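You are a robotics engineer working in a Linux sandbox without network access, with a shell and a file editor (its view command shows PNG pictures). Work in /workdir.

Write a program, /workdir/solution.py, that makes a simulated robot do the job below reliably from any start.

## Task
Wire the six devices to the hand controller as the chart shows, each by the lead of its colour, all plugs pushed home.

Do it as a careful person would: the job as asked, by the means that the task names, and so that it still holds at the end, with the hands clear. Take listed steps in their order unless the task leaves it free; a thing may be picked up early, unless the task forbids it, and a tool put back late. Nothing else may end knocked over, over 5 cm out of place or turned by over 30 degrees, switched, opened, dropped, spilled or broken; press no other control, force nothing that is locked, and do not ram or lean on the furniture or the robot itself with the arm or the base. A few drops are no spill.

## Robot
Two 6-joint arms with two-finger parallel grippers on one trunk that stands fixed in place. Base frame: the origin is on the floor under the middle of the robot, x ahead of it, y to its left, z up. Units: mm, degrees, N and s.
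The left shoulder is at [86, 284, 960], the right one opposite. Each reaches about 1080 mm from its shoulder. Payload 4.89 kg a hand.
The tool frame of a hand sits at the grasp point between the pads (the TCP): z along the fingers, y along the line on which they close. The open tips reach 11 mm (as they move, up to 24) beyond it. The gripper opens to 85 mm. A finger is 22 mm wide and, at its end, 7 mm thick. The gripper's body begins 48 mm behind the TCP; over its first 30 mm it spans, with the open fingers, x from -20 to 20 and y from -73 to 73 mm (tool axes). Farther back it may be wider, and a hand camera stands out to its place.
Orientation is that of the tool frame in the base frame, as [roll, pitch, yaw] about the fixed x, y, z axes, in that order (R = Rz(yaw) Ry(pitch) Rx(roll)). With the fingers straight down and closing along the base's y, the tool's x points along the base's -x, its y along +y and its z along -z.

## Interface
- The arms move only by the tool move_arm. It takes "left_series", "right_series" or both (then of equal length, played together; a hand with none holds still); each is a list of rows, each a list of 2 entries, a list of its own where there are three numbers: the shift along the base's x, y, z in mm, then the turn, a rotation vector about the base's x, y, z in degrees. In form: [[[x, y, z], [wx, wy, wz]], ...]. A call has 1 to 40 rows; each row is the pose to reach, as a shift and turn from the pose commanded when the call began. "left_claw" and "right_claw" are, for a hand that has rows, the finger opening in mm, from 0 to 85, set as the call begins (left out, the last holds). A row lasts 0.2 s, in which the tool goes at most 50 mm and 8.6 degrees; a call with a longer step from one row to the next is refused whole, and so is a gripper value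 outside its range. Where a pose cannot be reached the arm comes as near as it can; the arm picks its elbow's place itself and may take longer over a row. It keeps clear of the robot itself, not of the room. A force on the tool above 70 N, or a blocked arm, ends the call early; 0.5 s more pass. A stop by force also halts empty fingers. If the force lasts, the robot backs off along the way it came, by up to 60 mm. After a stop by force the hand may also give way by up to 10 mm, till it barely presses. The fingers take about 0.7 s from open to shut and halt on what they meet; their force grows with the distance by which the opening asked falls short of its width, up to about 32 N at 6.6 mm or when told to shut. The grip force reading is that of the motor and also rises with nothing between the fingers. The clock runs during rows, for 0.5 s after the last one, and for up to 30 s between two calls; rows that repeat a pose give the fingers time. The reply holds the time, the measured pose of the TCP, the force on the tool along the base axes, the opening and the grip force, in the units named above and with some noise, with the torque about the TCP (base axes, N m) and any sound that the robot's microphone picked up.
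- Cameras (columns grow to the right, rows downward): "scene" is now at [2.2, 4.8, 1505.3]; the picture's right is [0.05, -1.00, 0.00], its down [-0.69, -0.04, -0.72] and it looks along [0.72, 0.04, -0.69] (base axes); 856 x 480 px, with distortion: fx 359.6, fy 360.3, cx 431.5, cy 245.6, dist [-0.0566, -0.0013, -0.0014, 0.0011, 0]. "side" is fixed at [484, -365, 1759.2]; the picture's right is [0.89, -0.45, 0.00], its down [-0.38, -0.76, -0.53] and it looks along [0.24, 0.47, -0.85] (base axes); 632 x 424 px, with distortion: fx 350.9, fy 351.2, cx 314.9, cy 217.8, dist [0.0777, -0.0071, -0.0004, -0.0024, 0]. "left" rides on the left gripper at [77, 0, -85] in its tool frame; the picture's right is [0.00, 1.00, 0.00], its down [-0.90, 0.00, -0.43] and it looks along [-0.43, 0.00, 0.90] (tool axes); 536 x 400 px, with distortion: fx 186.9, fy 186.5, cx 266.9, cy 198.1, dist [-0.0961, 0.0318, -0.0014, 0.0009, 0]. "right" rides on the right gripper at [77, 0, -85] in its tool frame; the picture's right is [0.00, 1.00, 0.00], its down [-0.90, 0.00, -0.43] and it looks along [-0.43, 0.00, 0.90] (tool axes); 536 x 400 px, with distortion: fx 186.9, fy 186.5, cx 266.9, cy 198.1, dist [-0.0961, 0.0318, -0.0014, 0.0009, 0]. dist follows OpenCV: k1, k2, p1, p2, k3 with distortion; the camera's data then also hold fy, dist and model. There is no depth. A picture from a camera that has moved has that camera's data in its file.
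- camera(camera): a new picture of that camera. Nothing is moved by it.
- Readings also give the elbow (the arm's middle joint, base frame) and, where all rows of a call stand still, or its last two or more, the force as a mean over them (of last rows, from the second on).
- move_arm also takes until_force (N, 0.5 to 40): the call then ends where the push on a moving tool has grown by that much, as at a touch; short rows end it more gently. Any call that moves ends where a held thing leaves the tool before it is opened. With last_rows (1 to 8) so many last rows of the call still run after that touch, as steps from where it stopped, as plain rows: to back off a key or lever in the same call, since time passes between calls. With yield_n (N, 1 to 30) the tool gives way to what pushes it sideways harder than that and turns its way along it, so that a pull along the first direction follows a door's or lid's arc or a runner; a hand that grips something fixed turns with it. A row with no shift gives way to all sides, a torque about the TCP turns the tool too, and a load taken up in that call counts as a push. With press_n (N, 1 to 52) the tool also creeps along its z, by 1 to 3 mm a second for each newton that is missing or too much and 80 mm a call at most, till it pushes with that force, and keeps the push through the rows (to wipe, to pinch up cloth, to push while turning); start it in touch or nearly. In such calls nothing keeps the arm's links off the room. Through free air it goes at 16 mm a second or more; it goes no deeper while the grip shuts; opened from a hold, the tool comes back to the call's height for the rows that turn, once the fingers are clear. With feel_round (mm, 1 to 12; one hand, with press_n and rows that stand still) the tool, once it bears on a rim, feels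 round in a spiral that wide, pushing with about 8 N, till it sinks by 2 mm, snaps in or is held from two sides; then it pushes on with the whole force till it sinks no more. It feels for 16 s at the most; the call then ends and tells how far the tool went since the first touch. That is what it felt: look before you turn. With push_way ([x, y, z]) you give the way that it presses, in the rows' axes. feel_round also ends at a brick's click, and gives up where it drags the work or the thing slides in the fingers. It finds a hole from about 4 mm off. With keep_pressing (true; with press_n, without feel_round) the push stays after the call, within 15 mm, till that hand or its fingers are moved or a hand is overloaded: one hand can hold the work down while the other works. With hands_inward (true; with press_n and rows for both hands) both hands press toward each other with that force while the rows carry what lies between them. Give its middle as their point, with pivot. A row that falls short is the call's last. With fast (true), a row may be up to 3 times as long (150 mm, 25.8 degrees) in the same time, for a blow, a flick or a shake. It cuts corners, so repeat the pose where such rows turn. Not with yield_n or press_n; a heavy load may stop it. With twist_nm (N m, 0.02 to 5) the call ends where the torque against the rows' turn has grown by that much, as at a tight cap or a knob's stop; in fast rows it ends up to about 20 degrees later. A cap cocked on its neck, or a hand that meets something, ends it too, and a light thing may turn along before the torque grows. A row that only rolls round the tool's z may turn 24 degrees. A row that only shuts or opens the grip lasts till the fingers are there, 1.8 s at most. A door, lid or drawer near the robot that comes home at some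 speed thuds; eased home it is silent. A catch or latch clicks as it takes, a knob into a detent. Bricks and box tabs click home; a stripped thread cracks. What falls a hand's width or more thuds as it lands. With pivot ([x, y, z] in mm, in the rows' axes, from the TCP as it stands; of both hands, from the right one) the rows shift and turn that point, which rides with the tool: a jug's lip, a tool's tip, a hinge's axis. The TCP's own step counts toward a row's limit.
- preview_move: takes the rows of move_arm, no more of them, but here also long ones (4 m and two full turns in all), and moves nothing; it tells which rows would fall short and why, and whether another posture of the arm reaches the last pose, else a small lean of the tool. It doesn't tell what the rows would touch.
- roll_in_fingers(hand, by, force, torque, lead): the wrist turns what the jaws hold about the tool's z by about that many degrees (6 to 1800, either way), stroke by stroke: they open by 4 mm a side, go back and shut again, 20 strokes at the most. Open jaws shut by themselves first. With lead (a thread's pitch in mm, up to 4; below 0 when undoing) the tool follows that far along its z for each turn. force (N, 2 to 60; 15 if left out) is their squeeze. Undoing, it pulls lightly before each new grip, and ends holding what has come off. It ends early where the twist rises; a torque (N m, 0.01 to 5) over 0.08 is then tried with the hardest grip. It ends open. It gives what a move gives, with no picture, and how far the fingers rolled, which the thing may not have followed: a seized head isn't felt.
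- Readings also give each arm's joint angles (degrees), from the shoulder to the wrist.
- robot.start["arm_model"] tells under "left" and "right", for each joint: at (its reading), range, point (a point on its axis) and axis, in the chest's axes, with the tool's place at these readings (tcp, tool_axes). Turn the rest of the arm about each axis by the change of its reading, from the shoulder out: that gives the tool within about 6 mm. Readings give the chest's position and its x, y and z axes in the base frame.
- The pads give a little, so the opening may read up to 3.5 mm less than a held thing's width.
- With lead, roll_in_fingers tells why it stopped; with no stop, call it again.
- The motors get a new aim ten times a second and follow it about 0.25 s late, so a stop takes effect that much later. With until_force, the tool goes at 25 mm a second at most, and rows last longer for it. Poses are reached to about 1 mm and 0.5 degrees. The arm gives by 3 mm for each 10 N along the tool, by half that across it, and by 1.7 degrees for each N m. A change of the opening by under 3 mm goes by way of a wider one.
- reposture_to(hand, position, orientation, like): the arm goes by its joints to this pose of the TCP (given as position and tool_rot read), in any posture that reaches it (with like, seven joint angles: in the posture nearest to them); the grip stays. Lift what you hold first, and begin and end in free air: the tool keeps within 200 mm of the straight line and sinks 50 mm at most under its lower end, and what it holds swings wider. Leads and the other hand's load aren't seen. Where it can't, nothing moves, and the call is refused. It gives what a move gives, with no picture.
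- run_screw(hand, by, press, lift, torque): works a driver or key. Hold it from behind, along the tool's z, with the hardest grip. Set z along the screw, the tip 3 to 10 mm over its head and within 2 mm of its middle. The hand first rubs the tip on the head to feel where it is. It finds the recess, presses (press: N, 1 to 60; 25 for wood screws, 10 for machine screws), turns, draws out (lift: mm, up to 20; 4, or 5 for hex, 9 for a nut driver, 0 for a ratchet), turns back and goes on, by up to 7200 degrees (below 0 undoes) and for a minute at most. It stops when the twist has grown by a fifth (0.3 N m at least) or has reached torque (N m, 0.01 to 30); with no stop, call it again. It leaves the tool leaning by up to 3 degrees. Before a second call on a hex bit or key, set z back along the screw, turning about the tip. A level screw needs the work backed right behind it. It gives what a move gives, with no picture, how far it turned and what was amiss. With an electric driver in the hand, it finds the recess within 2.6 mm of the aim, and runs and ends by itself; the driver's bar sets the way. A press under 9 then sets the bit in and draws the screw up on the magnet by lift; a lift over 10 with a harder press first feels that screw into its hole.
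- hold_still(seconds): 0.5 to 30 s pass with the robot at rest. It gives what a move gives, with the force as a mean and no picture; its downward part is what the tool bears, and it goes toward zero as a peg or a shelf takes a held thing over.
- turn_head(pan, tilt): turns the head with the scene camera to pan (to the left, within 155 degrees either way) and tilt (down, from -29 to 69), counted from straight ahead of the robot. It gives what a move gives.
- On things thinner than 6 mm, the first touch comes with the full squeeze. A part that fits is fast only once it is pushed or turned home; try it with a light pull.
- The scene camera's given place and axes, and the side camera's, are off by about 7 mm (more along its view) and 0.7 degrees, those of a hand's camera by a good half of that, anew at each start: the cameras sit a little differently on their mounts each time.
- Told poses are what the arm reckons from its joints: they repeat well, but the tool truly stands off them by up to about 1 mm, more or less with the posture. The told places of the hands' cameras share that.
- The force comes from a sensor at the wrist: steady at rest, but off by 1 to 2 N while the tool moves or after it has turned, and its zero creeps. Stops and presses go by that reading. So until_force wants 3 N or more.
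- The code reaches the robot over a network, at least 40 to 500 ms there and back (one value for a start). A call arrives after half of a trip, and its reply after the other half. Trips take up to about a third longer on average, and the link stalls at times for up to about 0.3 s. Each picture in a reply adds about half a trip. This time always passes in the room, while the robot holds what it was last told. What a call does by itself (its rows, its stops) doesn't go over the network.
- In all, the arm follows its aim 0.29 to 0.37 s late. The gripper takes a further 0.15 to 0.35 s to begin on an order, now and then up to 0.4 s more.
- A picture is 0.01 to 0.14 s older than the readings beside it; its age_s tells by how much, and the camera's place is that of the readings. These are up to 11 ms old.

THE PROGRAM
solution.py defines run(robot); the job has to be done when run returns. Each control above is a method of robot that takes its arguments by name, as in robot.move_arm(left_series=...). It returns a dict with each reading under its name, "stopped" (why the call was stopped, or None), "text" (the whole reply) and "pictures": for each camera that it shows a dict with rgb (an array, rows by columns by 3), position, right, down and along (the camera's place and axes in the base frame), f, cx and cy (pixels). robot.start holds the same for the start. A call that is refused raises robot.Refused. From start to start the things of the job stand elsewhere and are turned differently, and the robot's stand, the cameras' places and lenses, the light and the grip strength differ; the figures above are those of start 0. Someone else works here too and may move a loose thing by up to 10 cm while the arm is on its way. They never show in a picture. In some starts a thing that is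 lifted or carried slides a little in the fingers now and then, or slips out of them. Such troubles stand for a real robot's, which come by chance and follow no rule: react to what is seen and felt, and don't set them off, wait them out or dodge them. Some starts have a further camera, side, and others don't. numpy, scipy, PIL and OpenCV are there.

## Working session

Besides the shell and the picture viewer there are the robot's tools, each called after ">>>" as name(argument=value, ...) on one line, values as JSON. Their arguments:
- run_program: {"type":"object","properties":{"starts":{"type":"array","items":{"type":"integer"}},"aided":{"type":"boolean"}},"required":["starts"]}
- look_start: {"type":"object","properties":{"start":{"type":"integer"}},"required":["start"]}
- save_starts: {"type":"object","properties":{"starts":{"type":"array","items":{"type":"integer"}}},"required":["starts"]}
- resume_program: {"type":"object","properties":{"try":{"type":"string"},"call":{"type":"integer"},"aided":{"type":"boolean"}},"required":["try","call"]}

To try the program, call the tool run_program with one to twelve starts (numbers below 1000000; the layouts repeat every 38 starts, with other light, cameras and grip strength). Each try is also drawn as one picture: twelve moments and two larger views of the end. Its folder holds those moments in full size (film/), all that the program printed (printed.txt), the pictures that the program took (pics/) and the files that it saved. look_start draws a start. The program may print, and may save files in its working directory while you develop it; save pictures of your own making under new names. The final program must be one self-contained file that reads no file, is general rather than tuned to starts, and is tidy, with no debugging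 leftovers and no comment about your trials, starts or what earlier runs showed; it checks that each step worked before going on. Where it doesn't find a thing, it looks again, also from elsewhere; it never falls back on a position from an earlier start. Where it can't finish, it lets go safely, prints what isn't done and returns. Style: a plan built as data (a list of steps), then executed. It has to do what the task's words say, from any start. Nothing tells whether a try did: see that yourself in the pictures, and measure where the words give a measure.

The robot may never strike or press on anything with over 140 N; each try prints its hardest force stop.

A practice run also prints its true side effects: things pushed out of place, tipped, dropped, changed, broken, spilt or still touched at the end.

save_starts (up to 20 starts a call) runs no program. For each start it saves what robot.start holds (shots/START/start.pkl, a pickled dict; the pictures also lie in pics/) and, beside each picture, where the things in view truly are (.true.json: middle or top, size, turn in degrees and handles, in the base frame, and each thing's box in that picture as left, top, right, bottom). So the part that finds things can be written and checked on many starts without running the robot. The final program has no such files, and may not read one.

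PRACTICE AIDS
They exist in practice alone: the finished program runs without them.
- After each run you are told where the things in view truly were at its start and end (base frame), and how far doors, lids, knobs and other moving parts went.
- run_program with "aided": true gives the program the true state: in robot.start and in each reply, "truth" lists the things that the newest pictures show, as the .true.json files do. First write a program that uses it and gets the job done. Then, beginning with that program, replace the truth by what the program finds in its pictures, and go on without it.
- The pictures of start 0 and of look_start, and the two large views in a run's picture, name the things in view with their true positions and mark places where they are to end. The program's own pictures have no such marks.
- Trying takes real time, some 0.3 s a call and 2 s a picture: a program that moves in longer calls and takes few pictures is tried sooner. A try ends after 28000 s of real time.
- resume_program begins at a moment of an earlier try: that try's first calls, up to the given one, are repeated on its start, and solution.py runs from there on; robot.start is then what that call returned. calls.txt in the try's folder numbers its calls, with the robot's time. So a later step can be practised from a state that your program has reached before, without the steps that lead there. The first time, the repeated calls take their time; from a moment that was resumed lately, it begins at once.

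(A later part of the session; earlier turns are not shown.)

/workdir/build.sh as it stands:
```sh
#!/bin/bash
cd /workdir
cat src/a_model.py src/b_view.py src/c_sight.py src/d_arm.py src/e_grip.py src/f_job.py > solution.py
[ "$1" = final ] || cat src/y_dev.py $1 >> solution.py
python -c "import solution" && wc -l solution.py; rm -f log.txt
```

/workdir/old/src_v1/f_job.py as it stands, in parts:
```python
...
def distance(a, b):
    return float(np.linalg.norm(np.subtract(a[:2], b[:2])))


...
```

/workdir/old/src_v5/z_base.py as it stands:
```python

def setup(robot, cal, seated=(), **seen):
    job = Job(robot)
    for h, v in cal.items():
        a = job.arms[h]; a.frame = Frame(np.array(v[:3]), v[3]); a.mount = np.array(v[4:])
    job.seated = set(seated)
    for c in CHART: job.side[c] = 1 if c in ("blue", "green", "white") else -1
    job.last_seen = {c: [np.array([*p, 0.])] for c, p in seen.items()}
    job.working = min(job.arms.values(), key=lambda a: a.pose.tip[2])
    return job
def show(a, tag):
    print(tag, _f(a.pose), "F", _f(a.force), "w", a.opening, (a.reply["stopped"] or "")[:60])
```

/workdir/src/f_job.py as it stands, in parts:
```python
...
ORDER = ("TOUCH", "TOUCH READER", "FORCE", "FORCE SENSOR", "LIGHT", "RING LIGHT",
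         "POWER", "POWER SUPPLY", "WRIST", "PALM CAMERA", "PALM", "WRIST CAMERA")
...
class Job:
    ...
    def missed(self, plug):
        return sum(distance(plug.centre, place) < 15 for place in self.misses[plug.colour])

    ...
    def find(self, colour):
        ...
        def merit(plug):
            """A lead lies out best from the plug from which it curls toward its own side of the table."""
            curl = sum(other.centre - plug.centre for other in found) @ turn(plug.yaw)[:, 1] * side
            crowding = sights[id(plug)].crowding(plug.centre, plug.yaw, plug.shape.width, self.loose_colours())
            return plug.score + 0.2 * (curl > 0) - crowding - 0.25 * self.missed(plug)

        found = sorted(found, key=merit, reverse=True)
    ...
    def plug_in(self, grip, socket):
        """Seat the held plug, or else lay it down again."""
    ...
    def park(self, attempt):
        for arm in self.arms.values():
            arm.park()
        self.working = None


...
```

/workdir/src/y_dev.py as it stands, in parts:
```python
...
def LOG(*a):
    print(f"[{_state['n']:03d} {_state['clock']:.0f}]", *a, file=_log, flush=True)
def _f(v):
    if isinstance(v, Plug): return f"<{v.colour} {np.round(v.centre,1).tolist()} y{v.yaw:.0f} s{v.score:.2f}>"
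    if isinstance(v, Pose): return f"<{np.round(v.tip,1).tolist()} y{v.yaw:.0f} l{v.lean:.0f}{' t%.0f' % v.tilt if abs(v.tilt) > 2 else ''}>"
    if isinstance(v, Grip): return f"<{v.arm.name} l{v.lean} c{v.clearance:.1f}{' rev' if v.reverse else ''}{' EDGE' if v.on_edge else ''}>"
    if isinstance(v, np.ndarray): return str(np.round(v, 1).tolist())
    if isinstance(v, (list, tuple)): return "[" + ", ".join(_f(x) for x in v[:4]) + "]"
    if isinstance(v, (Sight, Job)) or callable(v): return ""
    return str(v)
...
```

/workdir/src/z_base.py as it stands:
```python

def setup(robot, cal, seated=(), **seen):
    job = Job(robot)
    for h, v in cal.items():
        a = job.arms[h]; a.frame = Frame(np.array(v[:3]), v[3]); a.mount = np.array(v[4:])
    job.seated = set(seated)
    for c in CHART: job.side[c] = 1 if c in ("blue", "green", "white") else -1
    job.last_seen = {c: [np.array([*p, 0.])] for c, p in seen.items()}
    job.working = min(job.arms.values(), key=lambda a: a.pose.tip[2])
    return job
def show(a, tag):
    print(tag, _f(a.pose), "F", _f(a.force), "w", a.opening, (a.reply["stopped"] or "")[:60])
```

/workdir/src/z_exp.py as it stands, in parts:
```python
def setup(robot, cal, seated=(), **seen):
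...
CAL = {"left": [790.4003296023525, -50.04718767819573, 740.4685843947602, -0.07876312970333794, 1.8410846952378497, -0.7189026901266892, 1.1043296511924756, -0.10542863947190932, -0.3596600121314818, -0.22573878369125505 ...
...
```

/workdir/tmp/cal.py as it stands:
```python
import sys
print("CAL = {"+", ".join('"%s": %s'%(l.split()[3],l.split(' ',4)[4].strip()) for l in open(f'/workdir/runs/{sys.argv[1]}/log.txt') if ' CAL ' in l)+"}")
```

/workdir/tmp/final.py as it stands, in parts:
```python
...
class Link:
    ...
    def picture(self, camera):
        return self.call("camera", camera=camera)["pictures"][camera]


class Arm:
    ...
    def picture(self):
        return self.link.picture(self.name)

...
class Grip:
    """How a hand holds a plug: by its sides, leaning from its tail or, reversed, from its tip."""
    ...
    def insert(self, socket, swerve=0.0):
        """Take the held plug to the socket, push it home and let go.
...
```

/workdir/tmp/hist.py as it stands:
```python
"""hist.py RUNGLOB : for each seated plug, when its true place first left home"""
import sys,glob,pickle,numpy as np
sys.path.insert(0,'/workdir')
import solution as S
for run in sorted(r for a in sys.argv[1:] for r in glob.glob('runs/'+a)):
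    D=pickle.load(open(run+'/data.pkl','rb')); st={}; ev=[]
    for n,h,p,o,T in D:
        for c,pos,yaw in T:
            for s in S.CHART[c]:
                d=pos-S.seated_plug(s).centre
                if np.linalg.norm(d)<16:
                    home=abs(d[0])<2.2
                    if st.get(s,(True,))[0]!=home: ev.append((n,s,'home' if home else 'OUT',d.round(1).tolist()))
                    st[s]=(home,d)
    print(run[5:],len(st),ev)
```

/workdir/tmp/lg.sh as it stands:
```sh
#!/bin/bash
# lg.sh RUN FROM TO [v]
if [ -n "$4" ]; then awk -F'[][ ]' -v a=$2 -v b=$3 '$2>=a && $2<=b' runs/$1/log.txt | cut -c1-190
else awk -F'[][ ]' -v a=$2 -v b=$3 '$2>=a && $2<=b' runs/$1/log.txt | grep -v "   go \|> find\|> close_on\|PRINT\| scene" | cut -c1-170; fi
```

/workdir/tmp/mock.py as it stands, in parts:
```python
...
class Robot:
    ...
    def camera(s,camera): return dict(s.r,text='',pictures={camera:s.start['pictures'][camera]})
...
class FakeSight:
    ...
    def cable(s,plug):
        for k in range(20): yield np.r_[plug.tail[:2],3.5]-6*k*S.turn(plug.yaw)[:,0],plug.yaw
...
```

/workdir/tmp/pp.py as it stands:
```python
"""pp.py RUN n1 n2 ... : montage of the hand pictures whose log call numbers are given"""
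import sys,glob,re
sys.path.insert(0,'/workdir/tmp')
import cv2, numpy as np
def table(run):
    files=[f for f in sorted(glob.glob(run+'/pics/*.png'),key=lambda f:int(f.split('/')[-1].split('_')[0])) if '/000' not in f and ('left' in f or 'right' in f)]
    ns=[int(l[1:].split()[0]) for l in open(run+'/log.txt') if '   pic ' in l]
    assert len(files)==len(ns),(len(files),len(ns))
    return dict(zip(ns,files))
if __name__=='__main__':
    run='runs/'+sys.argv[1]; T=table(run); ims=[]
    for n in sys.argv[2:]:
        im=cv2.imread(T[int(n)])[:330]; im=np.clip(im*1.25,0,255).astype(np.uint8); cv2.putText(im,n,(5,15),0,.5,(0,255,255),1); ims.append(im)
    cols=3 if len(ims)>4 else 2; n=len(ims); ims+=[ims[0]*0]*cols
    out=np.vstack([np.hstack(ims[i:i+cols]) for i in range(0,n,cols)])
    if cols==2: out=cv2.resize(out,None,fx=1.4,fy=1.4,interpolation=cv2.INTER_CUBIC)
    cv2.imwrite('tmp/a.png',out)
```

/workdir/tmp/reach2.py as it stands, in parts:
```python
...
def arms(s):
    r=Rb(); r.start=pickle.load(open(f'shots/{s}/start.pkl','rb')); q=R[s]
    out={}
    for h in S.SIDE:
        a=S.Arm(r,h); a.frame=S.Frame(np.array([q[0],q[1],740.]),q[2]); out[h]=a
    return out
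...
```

```bash
cd /workdir; python tmp/ins.py '027_*' | cut -c1-250; python tmp/hist.py '027_*' | cut -c1-200; for r in 027_start105 027_start106; do n=$(grep "== fill WRIST CAMERA" runs/$r/log.txt | head -1 | sed 's/^\[0*\([0-9]*\) .*/\1/'); tmp/lg.sh $r $((n+3)) $((n+45)) v | grep -v "gap [^W]\|pic \|true [^b]\|true blue" | cut -c1-170; done
```

```text
027_103 169 RING LIGHT c4.5 dx2.4 dz2.1 | push x-7.0 y-0.3 z+2.8 l20  | push x-5.3 y-0.3 z+1.2 l22 SNAP | < is_fast True
027_104 109 FORCE c1.4 dx1.3 dz1.0 | push x-13.6 y-0.3 z-2.2 l19  | feel x-1.1 y+0.0 z+1.7 l18 SNAP | < is_fast True
027_104 146 FORCE c1.3 dx1.3 dz1.0 | push x-10.1 y+0.1 z+0.2 l20  | feel x-0.6 y+0.5 z+2.7 l14 SNAP | < is_fast True
027_104 221 FORCE SENSOR c4.9 dx-0.4 dz2.0 | push x-12.3 y-0.2 z+1.3 l20  | feel x-3.5 y+1.2 z+2.1 l16  | push x-0.8 y+1.1 z-0.9 l22 SNAP | < is_fast True
027_104 268 RING LIGHT c5.1 dx2.0 dz2.3 | push x-5.0 y+0.4 z+1.7 l20  | push x-3.1 y+0.5 z+0.2 l23  | push x+0.9 y+0.3 z-1.4 l26 SNAP | < is_fast True
027_105 170 RING LIGHT c4.8 dx0.2 dz2.3 | push x+0.7 y+0.1 z+3.7 l26  | push x+4.2 y+0.3 z+2.7 l28 SNAP | < is_fast True
027_107 083 TOUCH READER c4.7 dx-3.3 dz4.6 | push x-10.2 y-0.1 z+2.5 l20  | feel x+3.2 y-0.8 z-2.3 l16 SNAP | < is_fast True
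027_107 182 RING LIGHT c4.6 dx-1.2 dz2.6 | push x-12.5 y+0.4 z+2.3 l20  | feel x+1.1 y-0.5 z-0.9 l16 SNAP | < is_fast True
027_110 124 FORCE SENSOR c3.8 dx-2.5 dz1.9 | push x-2.3 y-0.8 z+0.8 l20  | push x+0.6 y-0.9 z-0.5 l23 SNAP | < is_fast True
027_110 169 RING LIGHT c5.0 dx3.2 dz1.9 | push x-12.8 y-0.6 z+2.7 l19  | feel x-5.4 y-1.2 z+6.1 l16  | push x-5.1 y-1.2 z+3.9 l22  | push x-3.9 y-1.1 z+2.1 l26  | push x+0.4 y-1.1 z+0.8 l29 SNAP | < is_fast True
027_111 213 POWER SUPPLY c2.0 None | push x-1.3 y+0.2 z+0.5 l20  | push x+1.0 y+0.0 z-0.8 l23 SNAP | < is_fast True
027_113 168 RING LIGHT c4.9 dx2.6 dz0.3 | push x-4.4 y-0.3 z+4.6 l20  | push x-4.1 y-0.3 z+3.3 l22  | push x-0.8 y-0.2 z+1.4 l26  | push x+1.7 y-0.3 z+0.4 l29 SNAP | < is_fast True
027_93 168 RING LIGHT c1.9 dx0.6 dz1.8 | push x-5.9 y+0.3 z+0.3 l20  | push x-1.2 y+0.0 z-1.4 l23 SNAP | < is_fast True
146
027_start101 10 [(306, 'WRIST', 'OUT', [-2.2, -0.5, -1.5]), (332, 'WRIST CAMERA', 'OUT', [-2.2, -0.6, -0.4]), (332, 'WRIST', 'home', [-2.1, -0.6, -0.4]), (340, 'WRIST CAMERA', 'home', [-1.9, -0.3, -1.
027_start103 10 []
027_start104 10 [(283, 'RING LIGHT', 'OUT', [4.3, 0.9, -1.3])]
027_start105 10 [(140, 'FORCE SENSOR', 'OUT', [4.3, -0.2, -0.4])]
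027_start106 10 []
027_start107 11 []
027_start109 10 []
027_start110 10 []
027_start111 10 []
027_start113 10 []
027_start93 10 []
027_start97 10 []
[294 859] < find [<black [-135.2, -251.8, 5.5] y-100 s0.83>]
[294 859] > examine <right l20 c1.5> <black [-135.2, -251.8, 5.5] y-100 s0.83>
[295 866]    go r <[-135.2, -251.4, 64.9] y-100 l20> F [2.7, 2.1, -3.5] w 31.2 {'claw': 31} 
[296 866]       true black [-135.2, -251.7, 7.6] -100.0
[296 866] < examine [<black [-134.9, -249.5, 5.5] y-101 s0.77>, ]
[296 866] > close_on <right l20 c1.5> <black [-134.9, -249.5, 5.5] y-101 s0.77>
[298 872]    go r <[-134.7, -248.5, 5.2] y-101 l20> F [-0.3, -0.1, 0.6] w 31.2 {'until_force': 7} 
[299 874]    go r <[-134.6, -248.5, 5.3] y-101 l20> F [-0.4, -0.0, 0.4] w 19.4 {'claw': 19.5} 
[300 876]    go r <[-134.6, -248.5, 5.4] y-101 l20> F [-0.4, -0.1, 0.6] w 17.1 {'claw': 0} 
[300 876] < close_on <right l20 c1.7>
[300 876] > insert <right l20 c1.7> WRIST CAMERA 0
[304 891]    go r <[32.1, -38.2, 85.0] y0 l20> F [-2.6, -1.1, 3.2] w 17.1 {} 
[305 894]    go r <[45.7, -37.7, 85.4] y-0 l20> F [-1.9, -0.9, 1.1] w 17.1 {'until_force': 17.0} the force on the tool ch heard: snap
[306 896]    go r <[45.6, -37.7, 85.3] y-0 l20> F [-0.6, -0.7, 1.7] w 17.1 {} 
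[307 898]    go r <[45.6, -37.9, 85.1] y0 l21> F [6.4, 2.4, 1.1] w 17.1 {} 
[308 900]    go r <[45.6, -37.8, 85.5] y-0 l20> F [-0.6, 0.3, -0.2] w 17.1 {'until_force': 12} the force on the tool ch
[308 900] < is_fast True
[309 902]    go r <[45.6, -37.8, 85.4] y-0 l20> F [0.3, 0.3, -0.2] w 30.0 {'claw': 30.1} 
[323 928]    gap WRIST -0.0
[325 931]    gap WRIST 0.25
[325 931]    gap WRIST CAMERA 0.5
[328 941]    gap WRIST CAMERA 0.25
[332 951] PRINT All twelve plugs are home.
[333 951] PRINT clock 951.0 calls 333
[292 726] < find [<black [-140.6, -253.4, 5.5] y-100 s0.90>]
[292 726] > examine <right l20 c1.5> <black [-140.6, -253.4, 5.5] y-100 s0.90>
[293 732]    go r <[-140.2, -252.8, 64.4] y-100 l20> F [-1.9, -0.0, -0.3] w 31.0 {'claw': 31} 
[294 732]       true black [-141.8, -253.8, 7.2] -99.9
[294 732] < examine [<black [-141.0, -252.7, 5.5] y-101 s0.97>, ]
[294 732] > close_on <right l20 c1.5> <black [-141.0, -252.7, 5.5] y-101 s0.97>
[296 737]    go r <[-140.4, -251.5, 5.0] y-101 l20> F [0.4, -0.3, 0.1] w 31.0 {'until_force': 7} 
[297 739]    go r <[-140.4, -251.5, 5.1] y-101 l20> F [0.1, -0.5, 0.0] w 19.4 {'claw': 19.5} 
[298 740]    go r <[-140.5, -251.5, 5.0] y-101 l20> F [0.4, -0.5, -0.2] w 17.3 {'claw': 0} 
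[298 740] < close_on <right l20 c1.3>
[298 740] > insert <right l20 c1.3> WRIST CAMERA 0
[302 754]    go r <[31.9, -37.6, 83.8] y0 l20> F [2.2, -0.1, -0.1] w 17.3 {} 
[303 757]    go r <[45.2, -38.5, 84.7] y-0 l20> F [-2.1, -0.4, 0.1] w 17.3 {'until_force': 17.0} the force on the tool ch heard: snap
[304 758]    go r <[45.2, -38.4, 84.6] y-0 l20> F [-0.9, -0.4, -0.7] w 17.3 {} 
[305 760]    go r <[45.2, -38.4, 84.5] y-0 l20> F [5.3, -1.9, -1.5] w 17.3 {} 
[306 761]    go r <[45.2, -38.4, 84.7] y-0 l19> F [-1.5, -0.0, -0.1] w 17.3 {'until_force': 12} the force on the tool ch
[306 761] < is_fast True
[307 763]    go r <[45.2, -38.5, 84.7] y-0 l19> F [-0.2, 0.4, 0.2] w 29.9 {'claw': 30.3} 
[321 783]    gap WRIST -1.0
[323 785]    gap WRIST -0.75
[323 785]    gap WRIST CAMERA -0.25
[326 794]    gap WRIST CAMERA -0.25
[330 801] PRINT All twelve plugs are home.
[331 801] PRINT clock 801.4 calls 331
```

```bash
cd /workdir && tmp/lg.sh 027_start104 40 440 | grep -v "pic \|gap \|true \|> examine\|< close_on\|is_fast" | cut -c1-150
```

```text
[043 63] CAL right [789.325339003536, -100.7529696115296, 741.3419258333481, -0.12170099191888192, 3.9479115881480786, 1.581344532263625, -0.768747446
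[050 76] == fill TOUCH 0
[053 85] < find [<green [108.8, 366.3, 6.0] y35 s0.89>, <green [130.9, 425.5, 6.0] y32 s0.89>]
[055 88] < examine [<green [108.4, 366.5, 6.0] y36 s1.06>, ]
[059 97] > hoist <left l20 c1.6> <green [-15.0, -115.0, 32.0] y0 s0.00> [-85.0, 160.0, 0.0]
[065 132] > insert <left l20 c1.6> TOUCH 0
[074 151] == fill TOUCH READER 0
[077 155] < find [<green [-76.8, 167.2, 6.0] y75 s0.89>]
[080 163] < examine [<green [-77.6, 166.7, 6.0] y75 s1.05>, ]
[084 171] > insert <right l20 c1.6> TOUCH READER 0
[094 194] == fill FORCE 0
[098 203] < find [<blue [96.9, 301.0, 7.0] y12 s0.90>, <blue [44.2, 293.4, 7.0] y20 s0.81>]
[100 206] < examine [<blue [42.9, 293.2, 7.0] y20 s0.99>, ]
[104 214] > hoist <left l20 c1.4> <blue [-15.0, 115.0, 32.0] y0 s0.00> [-85.0, 390.0, 0.0]
[109 248] > insert <left l20 c1.4> FORCE 0
[119 271] == fill FORCE SENSOR 0
[133 296] < find []
[133 296] > start_over  blue
[133 296] > grip_seated  FORCE
[139 311] < grip_seated <left l20 c1.3>
[139 311] > draw_out <left l20 c1.3> FORCE
[141 316] > hoist <left l20 c1.3> <blue [-15.0, 115.0, 32.0] y0 s0.00> [-60.0, 390.0, 0.0]
[146 348] > insert <left l20 c1.3> FORCE 0
[157 370] == fill FORCE SENSOR 1
[171 394] < find []
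[171 394] > start_over  blue
[171 394] > grip_seated  FORCE
[177 409] < grip_seated <left l20 c2.3>
[177 409] > draw_out <left l20 c2.3> FORCE
[179 414] > hoist <left l20 c2.3> <blue [-15.0, 115.0, 32.0] y0 s0.00> [-100.0, 390.0, 0.0]
[184 446] > insert <left l20 c2.3> FORCE 0
[194 465] == fill FORCE SENSOR 2
[197 469] < find [<blue [-129.0, 406.3, 7.0] y67 s0.90>]
[199 473] < examine [<blue [-129.2, 407.2, 7.0] y67 s1.03>, ]
[203 481] > tip_over <left l20 c4.5 EDGE> 1
[211 499] < tip_over True
[212 499] == fill FORCE SENSOR 3
[215 504] < find [<blue [-128.9, 403.6, 7.0] y69 s0.94>]
[217 509] < examine [<blue [-129.4, 404.2, 7.0] y70 s1.09>, ]
[221 518] > insert <left l20 c4.9> FORCE SENSOR 0
[234 546] == fill LIGHT 0
[238 555] < find [<yellow [-79.0, -242.0, 6.0] y9 s0.93>, <yellow [-18.0, -268.1, 6.0] y13 s0.86>]
[240 558] < examine [<yellow [-79.2, -241.5, 6.0] y11 s1.08>, ]
[244 566] > hoist <right l20 c2.4> <yellow [-15.0, 23.0, 32.0] y0 s0.00> [-85.0, -252.0, 0.0]
[249 598] > insert <right l20 c2.4> LIGHT 0
[258 617] == fill RING LIGHT 0
[261 621] < find [<yellow [-59.3, -289.3, 6.0] y-133 s0.88>]
[264 629] < examine [<yellow [-62.5, -289.8, 6.0] y-125 s0.99>, ]
[268 637] > insert <right l20 c5.1> RING LIGHT 0
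[280 665] == fill POWER 0
[283 670] < find [<red [144.9, -415.5, 6.5] y-38 s0.89>, <red [166.9, -476.4, 6.5] y-38 s0.89>]
[285 674] < examine [<red [144.4, -415.3, 6.5] y-39 s1.07>, ]
[289 682] > hoist <right l20 c1.9> <red [-15.0, -23.0, 32.0] y0 s0.00> [-85.0, -298.0, 0.0]
[295 718] > insert <right l20 c1.9> POWER 0
[304 736] == fill POWER SUPPLY 0
[307 740] < find [<red [-90.6, -329.7, 6.5] y-80 s0.92>]
[309 746] < examine [<red [-90.5, -330.2, 6.5] y-80 s1.06>, ]
[313 754] > insert <right l20 c1.7> POWER SUPPLY 0
[323 777] == fill WRIST 0
[326 780] < find [<black [56.4, -263.2, 5.5] y2 s0.88>, <black [111.6, -295.3, 5.5] y2 s0.86>]
[328 783] < examine [<black [55.4, -262.8, 5.5] y2 s1.03>, ]
[332 791] > hoist <right l26 c1.5> <black [-15.0, 69.0, 32.0] y0 s0.00> [-85.0, -206.0, 0.0]
[337 824] > insert <right l26 c1.5> WRIST 0
[346 842] == fill PALM CAMERA 0
[350 849] < find [<white [-66.2, 435.5, 5.5] y42 s0.88>, <white [-43.8, 496.1, 5.5] y38 s0.88>]
[352 854] < examine [<white [-66.4, 435.5, 5.5] y41 s1.06>, ]
[356 862] > hoist <left l20 c1.7> <white [49.0, 38.0, 85.0] y0 s0.00> [-85.0, 313.0, 0.0]
[362 897] > insert <left l20 c1.7> PALM CAMERA 0
[371 915] == fill PALM 0
[374 919] < find [<white [-137.2, 269.6, 5.5] y73 s0.86>]
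[376 924] < examine [<white [-136.9, 270.4, 5.5] y72 s1.03>, ]
[380 932] > insert <left l20 c0.8> PALM 0
[390 956] == fill WRIST CAMERA 0
[394 965] < find [<black [-71.1, -226.8, 5.5] y-62 s0.88>]
[396 969] < examine [<black [-71.5, -226.2, 5.5] y-63 s1.03>, ]
[400 977] > insert <right l20 c0.9> WRIST CAMERA 0
```

```bash
cd /workdir && tmp/lg.sh 027_start104 119 133 | cut -c1-140; tmp/lg.sh 027_start104 157 171 | cut -c1-140; python tmp/pp.py 027_start104 122 124 160 162
```

```text
[119 271] == fill FORCE SENSOR 0
[122 275]    pic left <[-60.4, 389.7, 174.9] y0 l5> w 85.3
[124 278]    pic left <[-39.6, 300.1, 175.3] y-0 l5> w 85.3
[126 281]    pic left <[-39.9, 480.2, 174.9] y-0 l5> w 85.3
[126 281]       true white [-42.0, 495.7, 5.4] 38.1
[128 284]    pic left <[110.4, 399.2, 175.2] y0 l15> w 85.3
[130 288]    pic left <[-39.7, 0.4, 174.7] y-0 l5> w 85.3
[133 296]    pic right <[-40.5, -299.5, 175.1] y0 l5> w 84.8
[133 296] < find []
[133 296] > start_over  blue
[133 296] > grip_seated  FORCE
[157 370] == fill FORCE SENSOR 1
[160 374]    pic left <[-45.2, 389.7, 175.2] y-0 l5> w 85.3
[162 376]    pic left <[-39.6, 300.2, 174.6] y-0 l5> w 85.3
[164 379]    pic left <[-40.9, 480.2, 174.8] y0 l5> w 85.3
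[164 379]       true white [-42.0, 495.7, 5.4] 38.1
[166 382]    pic left <[110.7, 399.1, 175.3] y-0 l15> w 85.3
[168 386]    pic left <[-40.2, 0.9, 174.6] y0 l5> w 85.3
[171 394]    pic right <[-40.6, -299.6, 175.0] y0 l5> w 84.8
[171 394] < find []
[171 394] > start_over  blue
[171 394] > grip_seated  FORCE
```

View /workdir/tmp/a.png

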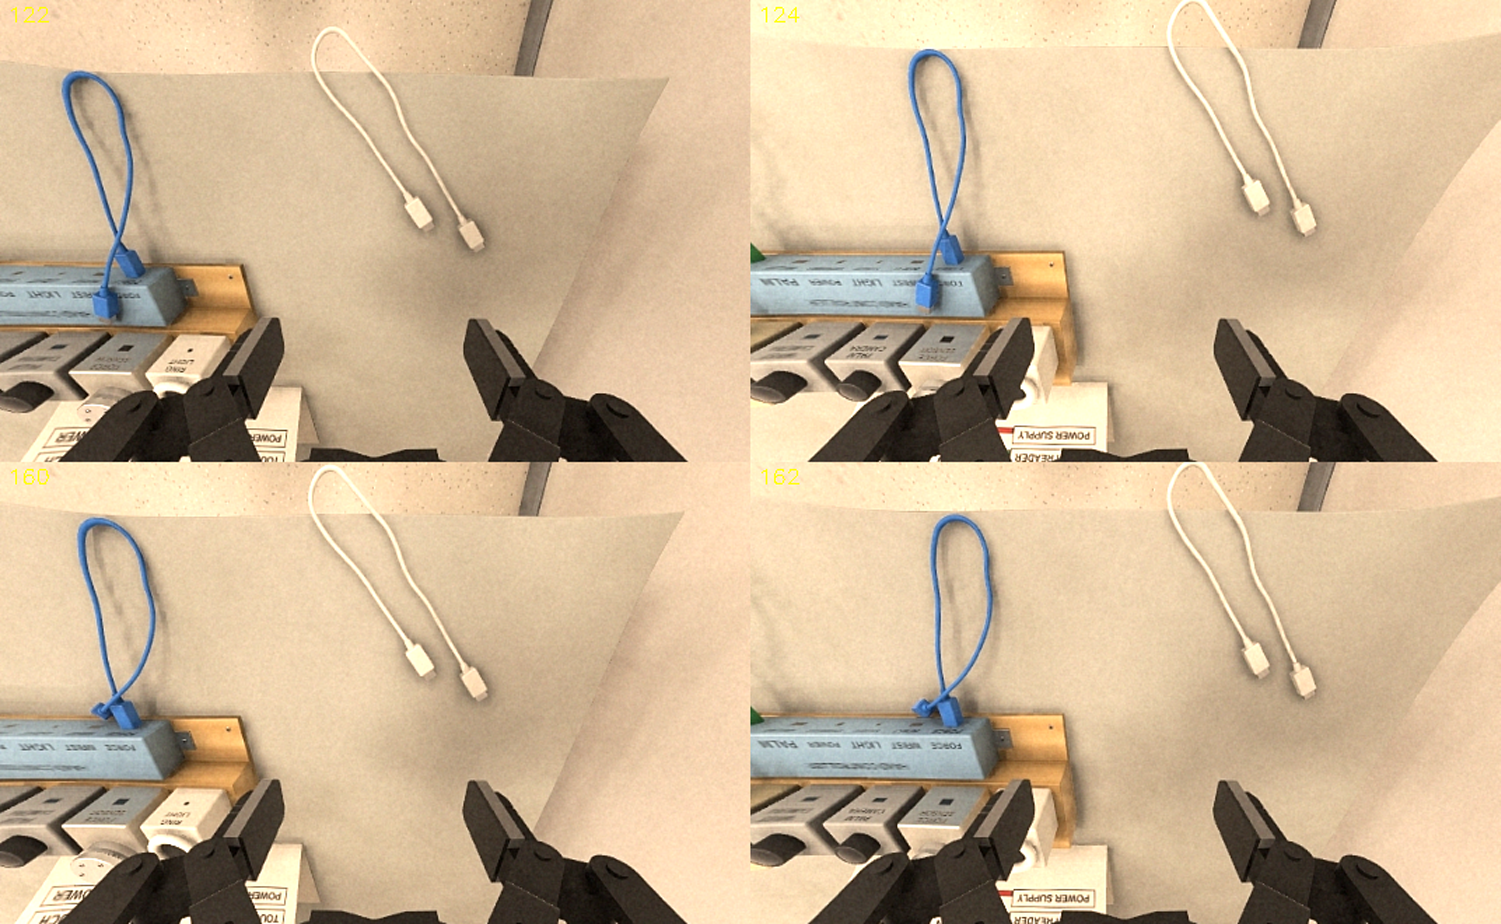

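```bash
cd /workdir && tmp/lg.sh 027_start104 100 118 v | cut -c1-170; (cat src/z_base.py; python tmp/cal.py 027_start104; cat <<'E'
def _run(robot):
    job = setup(robot, CAL, ORDER[:2])
    arm = job.arms["left"]; job.working = arm
    g = Grip(arm, 20, clearance=1.4)
    ta = Grip.take_along
    def along(self, plug, *targets, **k):
        ta(self, plug, *targets, **k); LOG("scene", _f(arm.pose)); robot.camera(camera="scene"); arm.picture()
    Grip.take_along = along
    job.plug_in(g, "FORCE")
    job.park(0)
E
) > src/z_exp.py && ./build.sh src/z_exp.py
```

```text
[100 206]    pic left <[43.6, 292.7, 64.8] y20 l20> w 30.5
[100 206]       true blue [44.4, 293.0, 7.4] 20.1
[100 206] < examine [<blue [42.9, 293.2, 7.0] y20 s0.99>, ]
[100 206] > close_on <left l20 c1.5> <blue [42.9, 293.2, 7.0] y20 s0.99>
[102 211]    go l <[41.4, 293.0, 5.1] y20 l20> F [-0.2, 0.5, -0.1] w 30.5 {'until_force': 7} 
[103 212]    go l <[41.4, 293.0, 5.1] y20 l20> F [-0.0, 0.2, -0.1] w 18.4 {'claw': 18.5} 
[104 214]    go l <[41.4, 293.0, 5.1] y20 l20> F [0.1, 0.5, -0.2] w 15.9 {'claw': 0} 
[104 214] < close_on <left l20 c1.4>
[104 214] > hoist <left l20 c1.4> <blue [-15.0, 115.0, 32.0] y0 s0.00> [-85.0, 390.0, 0.0]
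[109 248] > insert <left l20 c1.4> FORCE 0
[112 255]    go l <[-36.2, 114.9, 29.5] y-0 l20> F [0.4, 0.0, -0.4] w 15.9 {} 
[113 258]    go l <[-29.6, 114.7, 29.8] y0 l19> F [-2.8, 0.1, -0.6] w 15.9 {'until_force': 17.0} the force on the tool ch
[114 264]    go l <[-17.1, 115.0, 33.7] y1 l18> F [-2.0, 0.9, 0.0] w 15.9 {'feel_round': 5, 'press_n': 17.0} it sank and bears again, heard: snap
[115 265]    go l <[-17.1, 115.0, 33.7] y1 l18> F [-1.0, 0.4, -0.5] w 15.9 {} 
[116 267]    go l <[-17.2, 115.0, 33.7] y1 l18> F [4.9, -0.7, -1.8] w 15.9 {} 
[117 268]    go l <[-17.1, 115.0, 33.9] y1 l17> F [-1.1, 0.5, -0.3] w 15.9 {'until_force': 12} the force on the tool ch
[117 268] < is_fast True
[118 270]    go l <[-17.1, 115.0, 33.9] y1 l17> F [-0.6, 0.1, 0.2] w 28.9 {'claw': 28.9} 
1459 solution.py
```

>>> resume_program(try="027_start104", call=104, aided=true)

```text
start 104: the program ran to its end; ended at 279 s after 33 calls; force stops 0; side effects: none; picture: runs/028_start104/film.png
truly, at the start (base frame, mm): yellow lead middle [629.0, -375.0, 742.0]; yellow plug middle [713.0, -342.0, 746.0], turned -81.0 degrees; yellow plug middle [772.0, -366.0, 746.0], turned -81.0 degrees; blue lead middle [747.0, 238.0, 745.0]; blue plug middle [827.0, 186.0, 747.0], turned -109.0 degrees; blue plug middle [886.0, 215.0, 747.0], turned -111.0 degrees; white lead middle [644.0, 299.0, 742.0]; white plug middle [724.0, 336.0, 745.0], turned -52.0 degrees; white plug middle [747.0, 396.0, 745.0], turned -52.0 degrees; black lead middle [761.0, -399.0, 742.0]; black plug middle [845.0, -364.0, 745.0], turned -88.0 degrees; black plug middle [902.0, -396.0, 745.0], turned -88.0 degrees; green lead middle [816.0, 233.0, 742.0]; green plug middle [901.0, 268.0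, 746.0], turned -54.0 degrees; green plug middle [924.0, 327.0, 746.0], turned -57.0 degrees; red lead middle [854.0, -478.0, 742.0]
truly, at the end (base frame, mm): yellow lead middle [629.0, -375.0, 742.0]; yellow plug middle [713.0, -342.0, 746.0], turned -81.0 degrees; yellow plug middle [772.0, -366.0, 746.0], turned -81.0 degrees; blue lead middle [685.0, 27.0, 764.0]; blue plug middle [776.0, 15.0, 773.0], turned -90.0 degrees; blue plug middle [811.0, -5.0, 803.0], turned -115.0 degrees; white lead middle [644.0, 299.0, 742.0]; white plug middle [724.0, 336.0, 745.0], turned -52.0 degrees; white plug middle [747.0, 396.0, 745.0], turned -52.0 degrees; black lead middle [761.0, -399.0, 742.0]; black plug middle [845.0, -364.0, 745.0], turned -88.0 degrees; black plug middle [902.0, -396.0, 745.0], turned -88.0 degrees; green lead middle [703.0, -195.0, 774.0]; green plug middle [777.0, -215.0, 772.0], turned -90.0 degrees; green plug middle [841.0, -214.0, 825.0], turned -90.0 degrees; red lead middle [854.0, -478.0, 742.0]
clock 279.1 calls 33
```

```bash
cd /workdir; ./build.sh; grep -v "   go" runs/028_start104/log.txt | cut -c1-140; ls runs/028_start104/pics | grep png; python - <<'E'
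import cv2,glob,numpy as np
fs=[f for f in sorted(glob.glob('/workdir/runs/028_start104/pics/*scene.png'))]
ims=[]
for f in fs:
    im=cv2.imread(f)[0:360,130:530]; im=np.clip(im*1.2,0,255).astype(np.uint8); cv2.putText(im,f.split('/')[-1][:3],(5,15),0,.5,(0,255,255),1); ims.append(im)
n=len(ims); ims+=[ims[0]*0]*4
cv2.imwrite('/workdir/tmp/a.png',np.vstack([np.hstack(ims[i:i+4]) for i in range(0,n,4)]))
E
```

```text
1436 solution.py
[000 0] > hoist <left l20 c1.4> <blue [-15.0, 115.0, 32.0] y0 s0.00> [-85.0, 390.0, 0.0]
[001 232] scene <[41.6, 293.0, 449.8] y20 l20>
[003 232]    pic left <[41.6, 293.0, 449.8] y20 l20> w 15.9
[003 232]       true blue [44.4, 293.0, 451.4] 21.1
[004 236] scene <[42.2, 293.0, 609.5] y20 l35>
[006 236]    pic left <[42.2, 293.0, 609.5] y20 l35> w 15.9
[006 236]       true blue [44.4, 293.0, 612.4] 20.1
[007 242] scene <[-85.4, 360.5, 448.6] y-90 l20>
[009 242]    pic left <[-85.4, 360.5, 448.6] y-90 l20> w 15.9
[009 242]       true blue [-85.3, 356.9, 450.4] -88.9
[011 248] scene <[-85.0, 200.9, 178.2] y-90 l20>
[013 248]    pic left <[-85.0, 200.9, 178.2] y-90 l20> w 15.9
[013 248]       true blue [-85.1, 196.9, 178.4] -89.9
[013 248] > insert <left l20 c1.4> FORCE 0
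[014 253] scene <[-40.2, 115.7, 109.8] y0 l20>
[016 253]    pic left <[-40.2, 115.7, 109.8] y0 l20> w 15.9
[016 253]       true blue [-37.5, 114.4, 110.4] 0.1
[017 256] scene <[-40.3, 115.6, 30.3] y0 l20>
[019 256]    pic left <[-40.3, 115.6, 30.3] y0 l20> w 15.9
[019 256]       true blue [-37.5, 114.4, 30.4] 0.1
[020 257] scene <[-35.9, 114.9, 30.2] y0 l20>
[022 257]    pic left <[-35.9, 114.9, 30.2] y0 l20> w 15.9
[022 257]       true blue [-32.5, 113.4, 30.4] 0.1
[027 269] < is_fast True
[033 279] PRINT clock 279.1 calls 33
134_scene.png
135_left.png
137_scene.png
138_left.png
140_scene.png
141_left.png
144_scene.png
145_left.png
147_scene.png
148_left.png
150_scene.png
151_left.png
153_scene.png
154_left.png
166_scene.png
```

View /workdir/tmp/a.png

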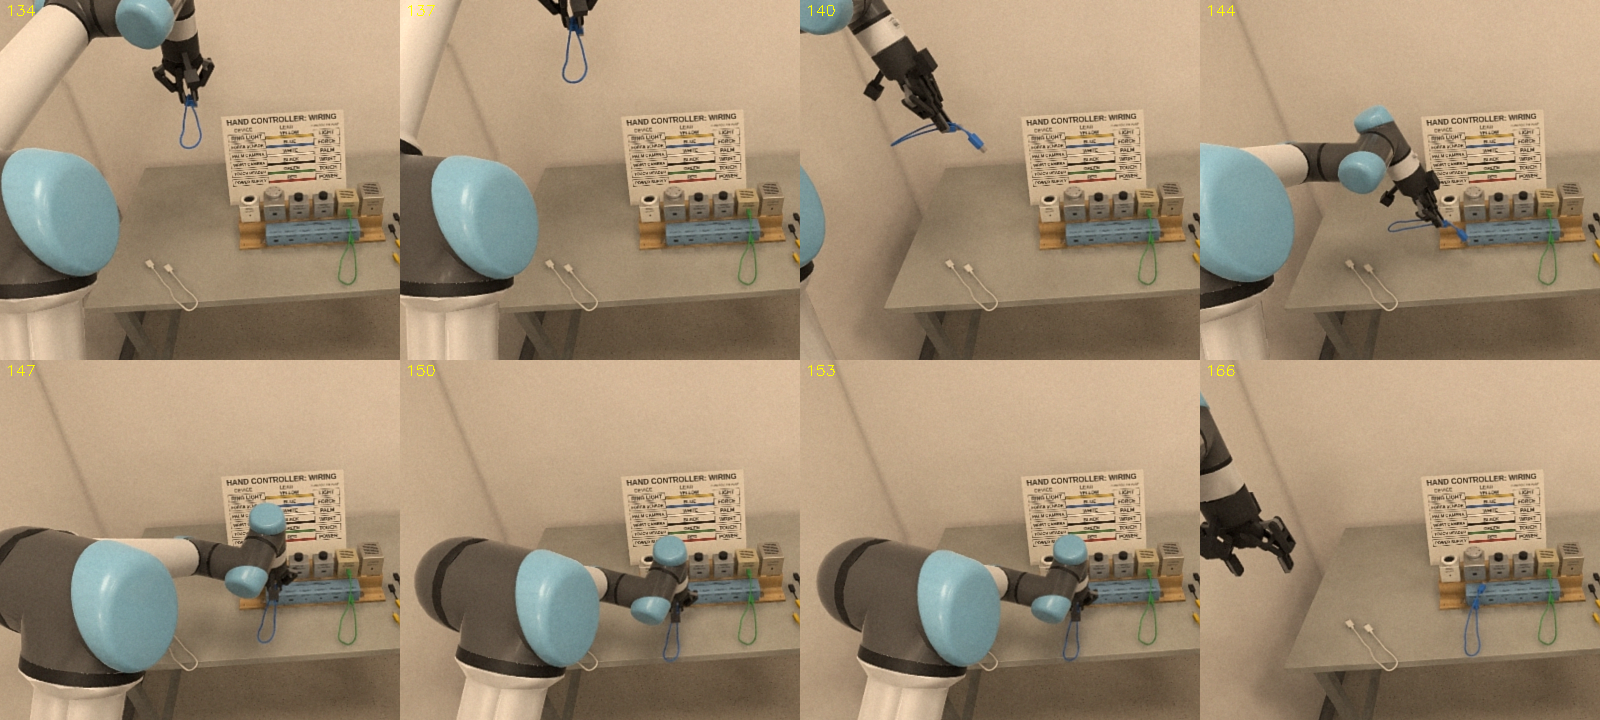

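```bash
cd /workdir && n=$(grep "== fill FORCE 0" runs/020_start32/log.txt | sed 's/^\[0*\([0-9]*\) .*/\1/'); tmp/lg.sh 020_start32 $n $((n+45)) | grep -v "true" | cut -c1-140; python - <<'E'
import sys,cv2,numpy as np,re
sys.path.insert(0,'/workdir/tmp')
from pp import table
T=table('runs/027_start104')
L=open('runs/020_start32/log.txt').read().split('\n'); i=[k for k,l in enumerate(L) if '== fill FORCE 0' in l][0]
ns=[int(l[1:4]) for l in L[i:] if '   pic ' in l][:2]
U=table('runs/020_start32')
fs=[T[98],T[100],'runs/028_start104/pics/135_left.png',U[ns[0]],U[ns[1]],'runs/028_start104/pics/141_left.png']
ims=[np.clip(cv2.imread(f)*1.2,0,255).astype(np.uint8) for f in fs]
cv2.imwrite('tmp/a.png',np.vstack([np.hstack(ims[:3]),np.hstack(ims[3:])]))
E
```

```text
[090 184] == fill FORCE 0
[094 192]    pic left <[-56.7, 306.9, 174.7] y0 l5> w 85.2
[094 192] < find [<blue [-103.9, 302.0, 7.0] y-22 s0.94>, <blue [-40.1, 312.4, 7.0] y-22 s0.92>]
[094 192] > examine <left l20 c1.5> <blue [-103.9, 302.0, 7.0] y-22 s0.94>
[096 195]    pic left <[-105.4, 302.2, 65.7] y-22 l20> w 29.5
[096 195] < examine [<blue [-103.9, 301.7, 7.0] y-23 s1.07>, ]
[099 202] < close_on <left l20 c1.6>
[099 202] > hoist <left l20 c1.6> <blue [-15.0, 115.0, 32.0] y0 s0.00> [-85.0, 390.0, 0.0]
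[103 230] > insert <left l20 c1.6> FORCE 0
[110 246] < is_fast True
[112 249] == fill FORCE SENSOR 0
[115 253]    pic left <[-59.9, 390.1, 174.3] y-0 l5> w 85.2
[117 255]    pic left <[-40.6, 300.1, 175.5] y-0 l5> w 85.2
[119 258]    pic left <[-39.7, 480.3, 174.9] y-0 l5> w 85.2
[121 260]    pic left <[110.0, 399.7, 175.4] y0 l15> w 85.2
[123 264]    pic left <[-39.5, -0.1, 174.3] y0 l5> w 85.2
[126 271]    pic right <[-40.3, -300.0, 174.9] y-0 l5> w 85.2
[126 271] < find []
[126 271] > start_over  blue
[126 271] > grip_seated  FORCE
[131 285] < close_on <left l20 c1.2>
[131 285] < grip_seated <left l20 c1.2>
[131 285] > draw_out <left l20 c1.2> FORCE
[133 289] > hoist <left l20 c1.2> <blue [-15.0, 115.0, 32.0] y0 s0.00> [-60.0, 390.0, 0.0]
```

View /workdir/tmp/a.png

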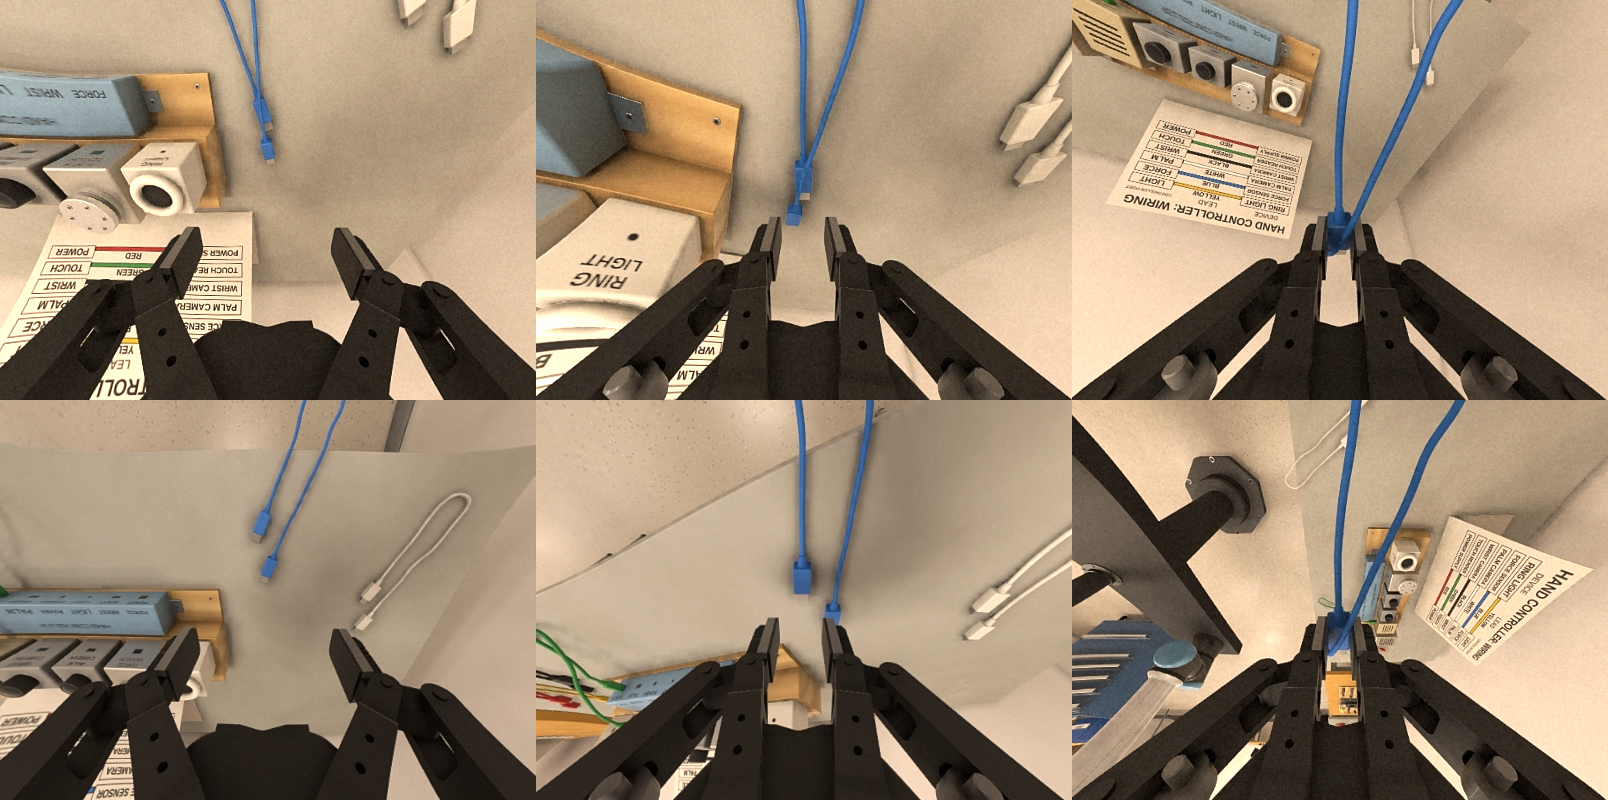

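```bash
cd /workdir && python - <<'E'
def edit(p,*pairs):
    s=open(p).read()
    for a,b in pairs:
        assert s.count(a)==1,(s.count(a),a); s=s.replace(a,b)
    open(p,'w').write(s)
edit('src/f_job.py',
('''            """A lead lies out best from the plug from which it curls toward its own side of the table."""
''','''            """A lead lies out best from the plug from which it curls toward its own side of the table.

            A plug with the other one's cable across it would be gripped together with that cable.
            """
'''),
('''            return plug.score + 0.2 * (curl > 0) - crowding - 0.25 * self.missed(plug)
''','''            crossed = any(distance(plug.centre, other.along(-d)) < 15 for other in found for d in range(30, 100, 10))
            return plug.score + 0.2 * (curl > 0) - crowding - 0.4 * crossed - 0.25 * self.missed(plug)
'''))
E
./build.sh && awk 'length>120' src/[a-f]_*.py && timeout 500 python tmp/mock.py 0.08 0 10 | tail -3
```

```text
1440 solution.py
ok 10 of 10
```

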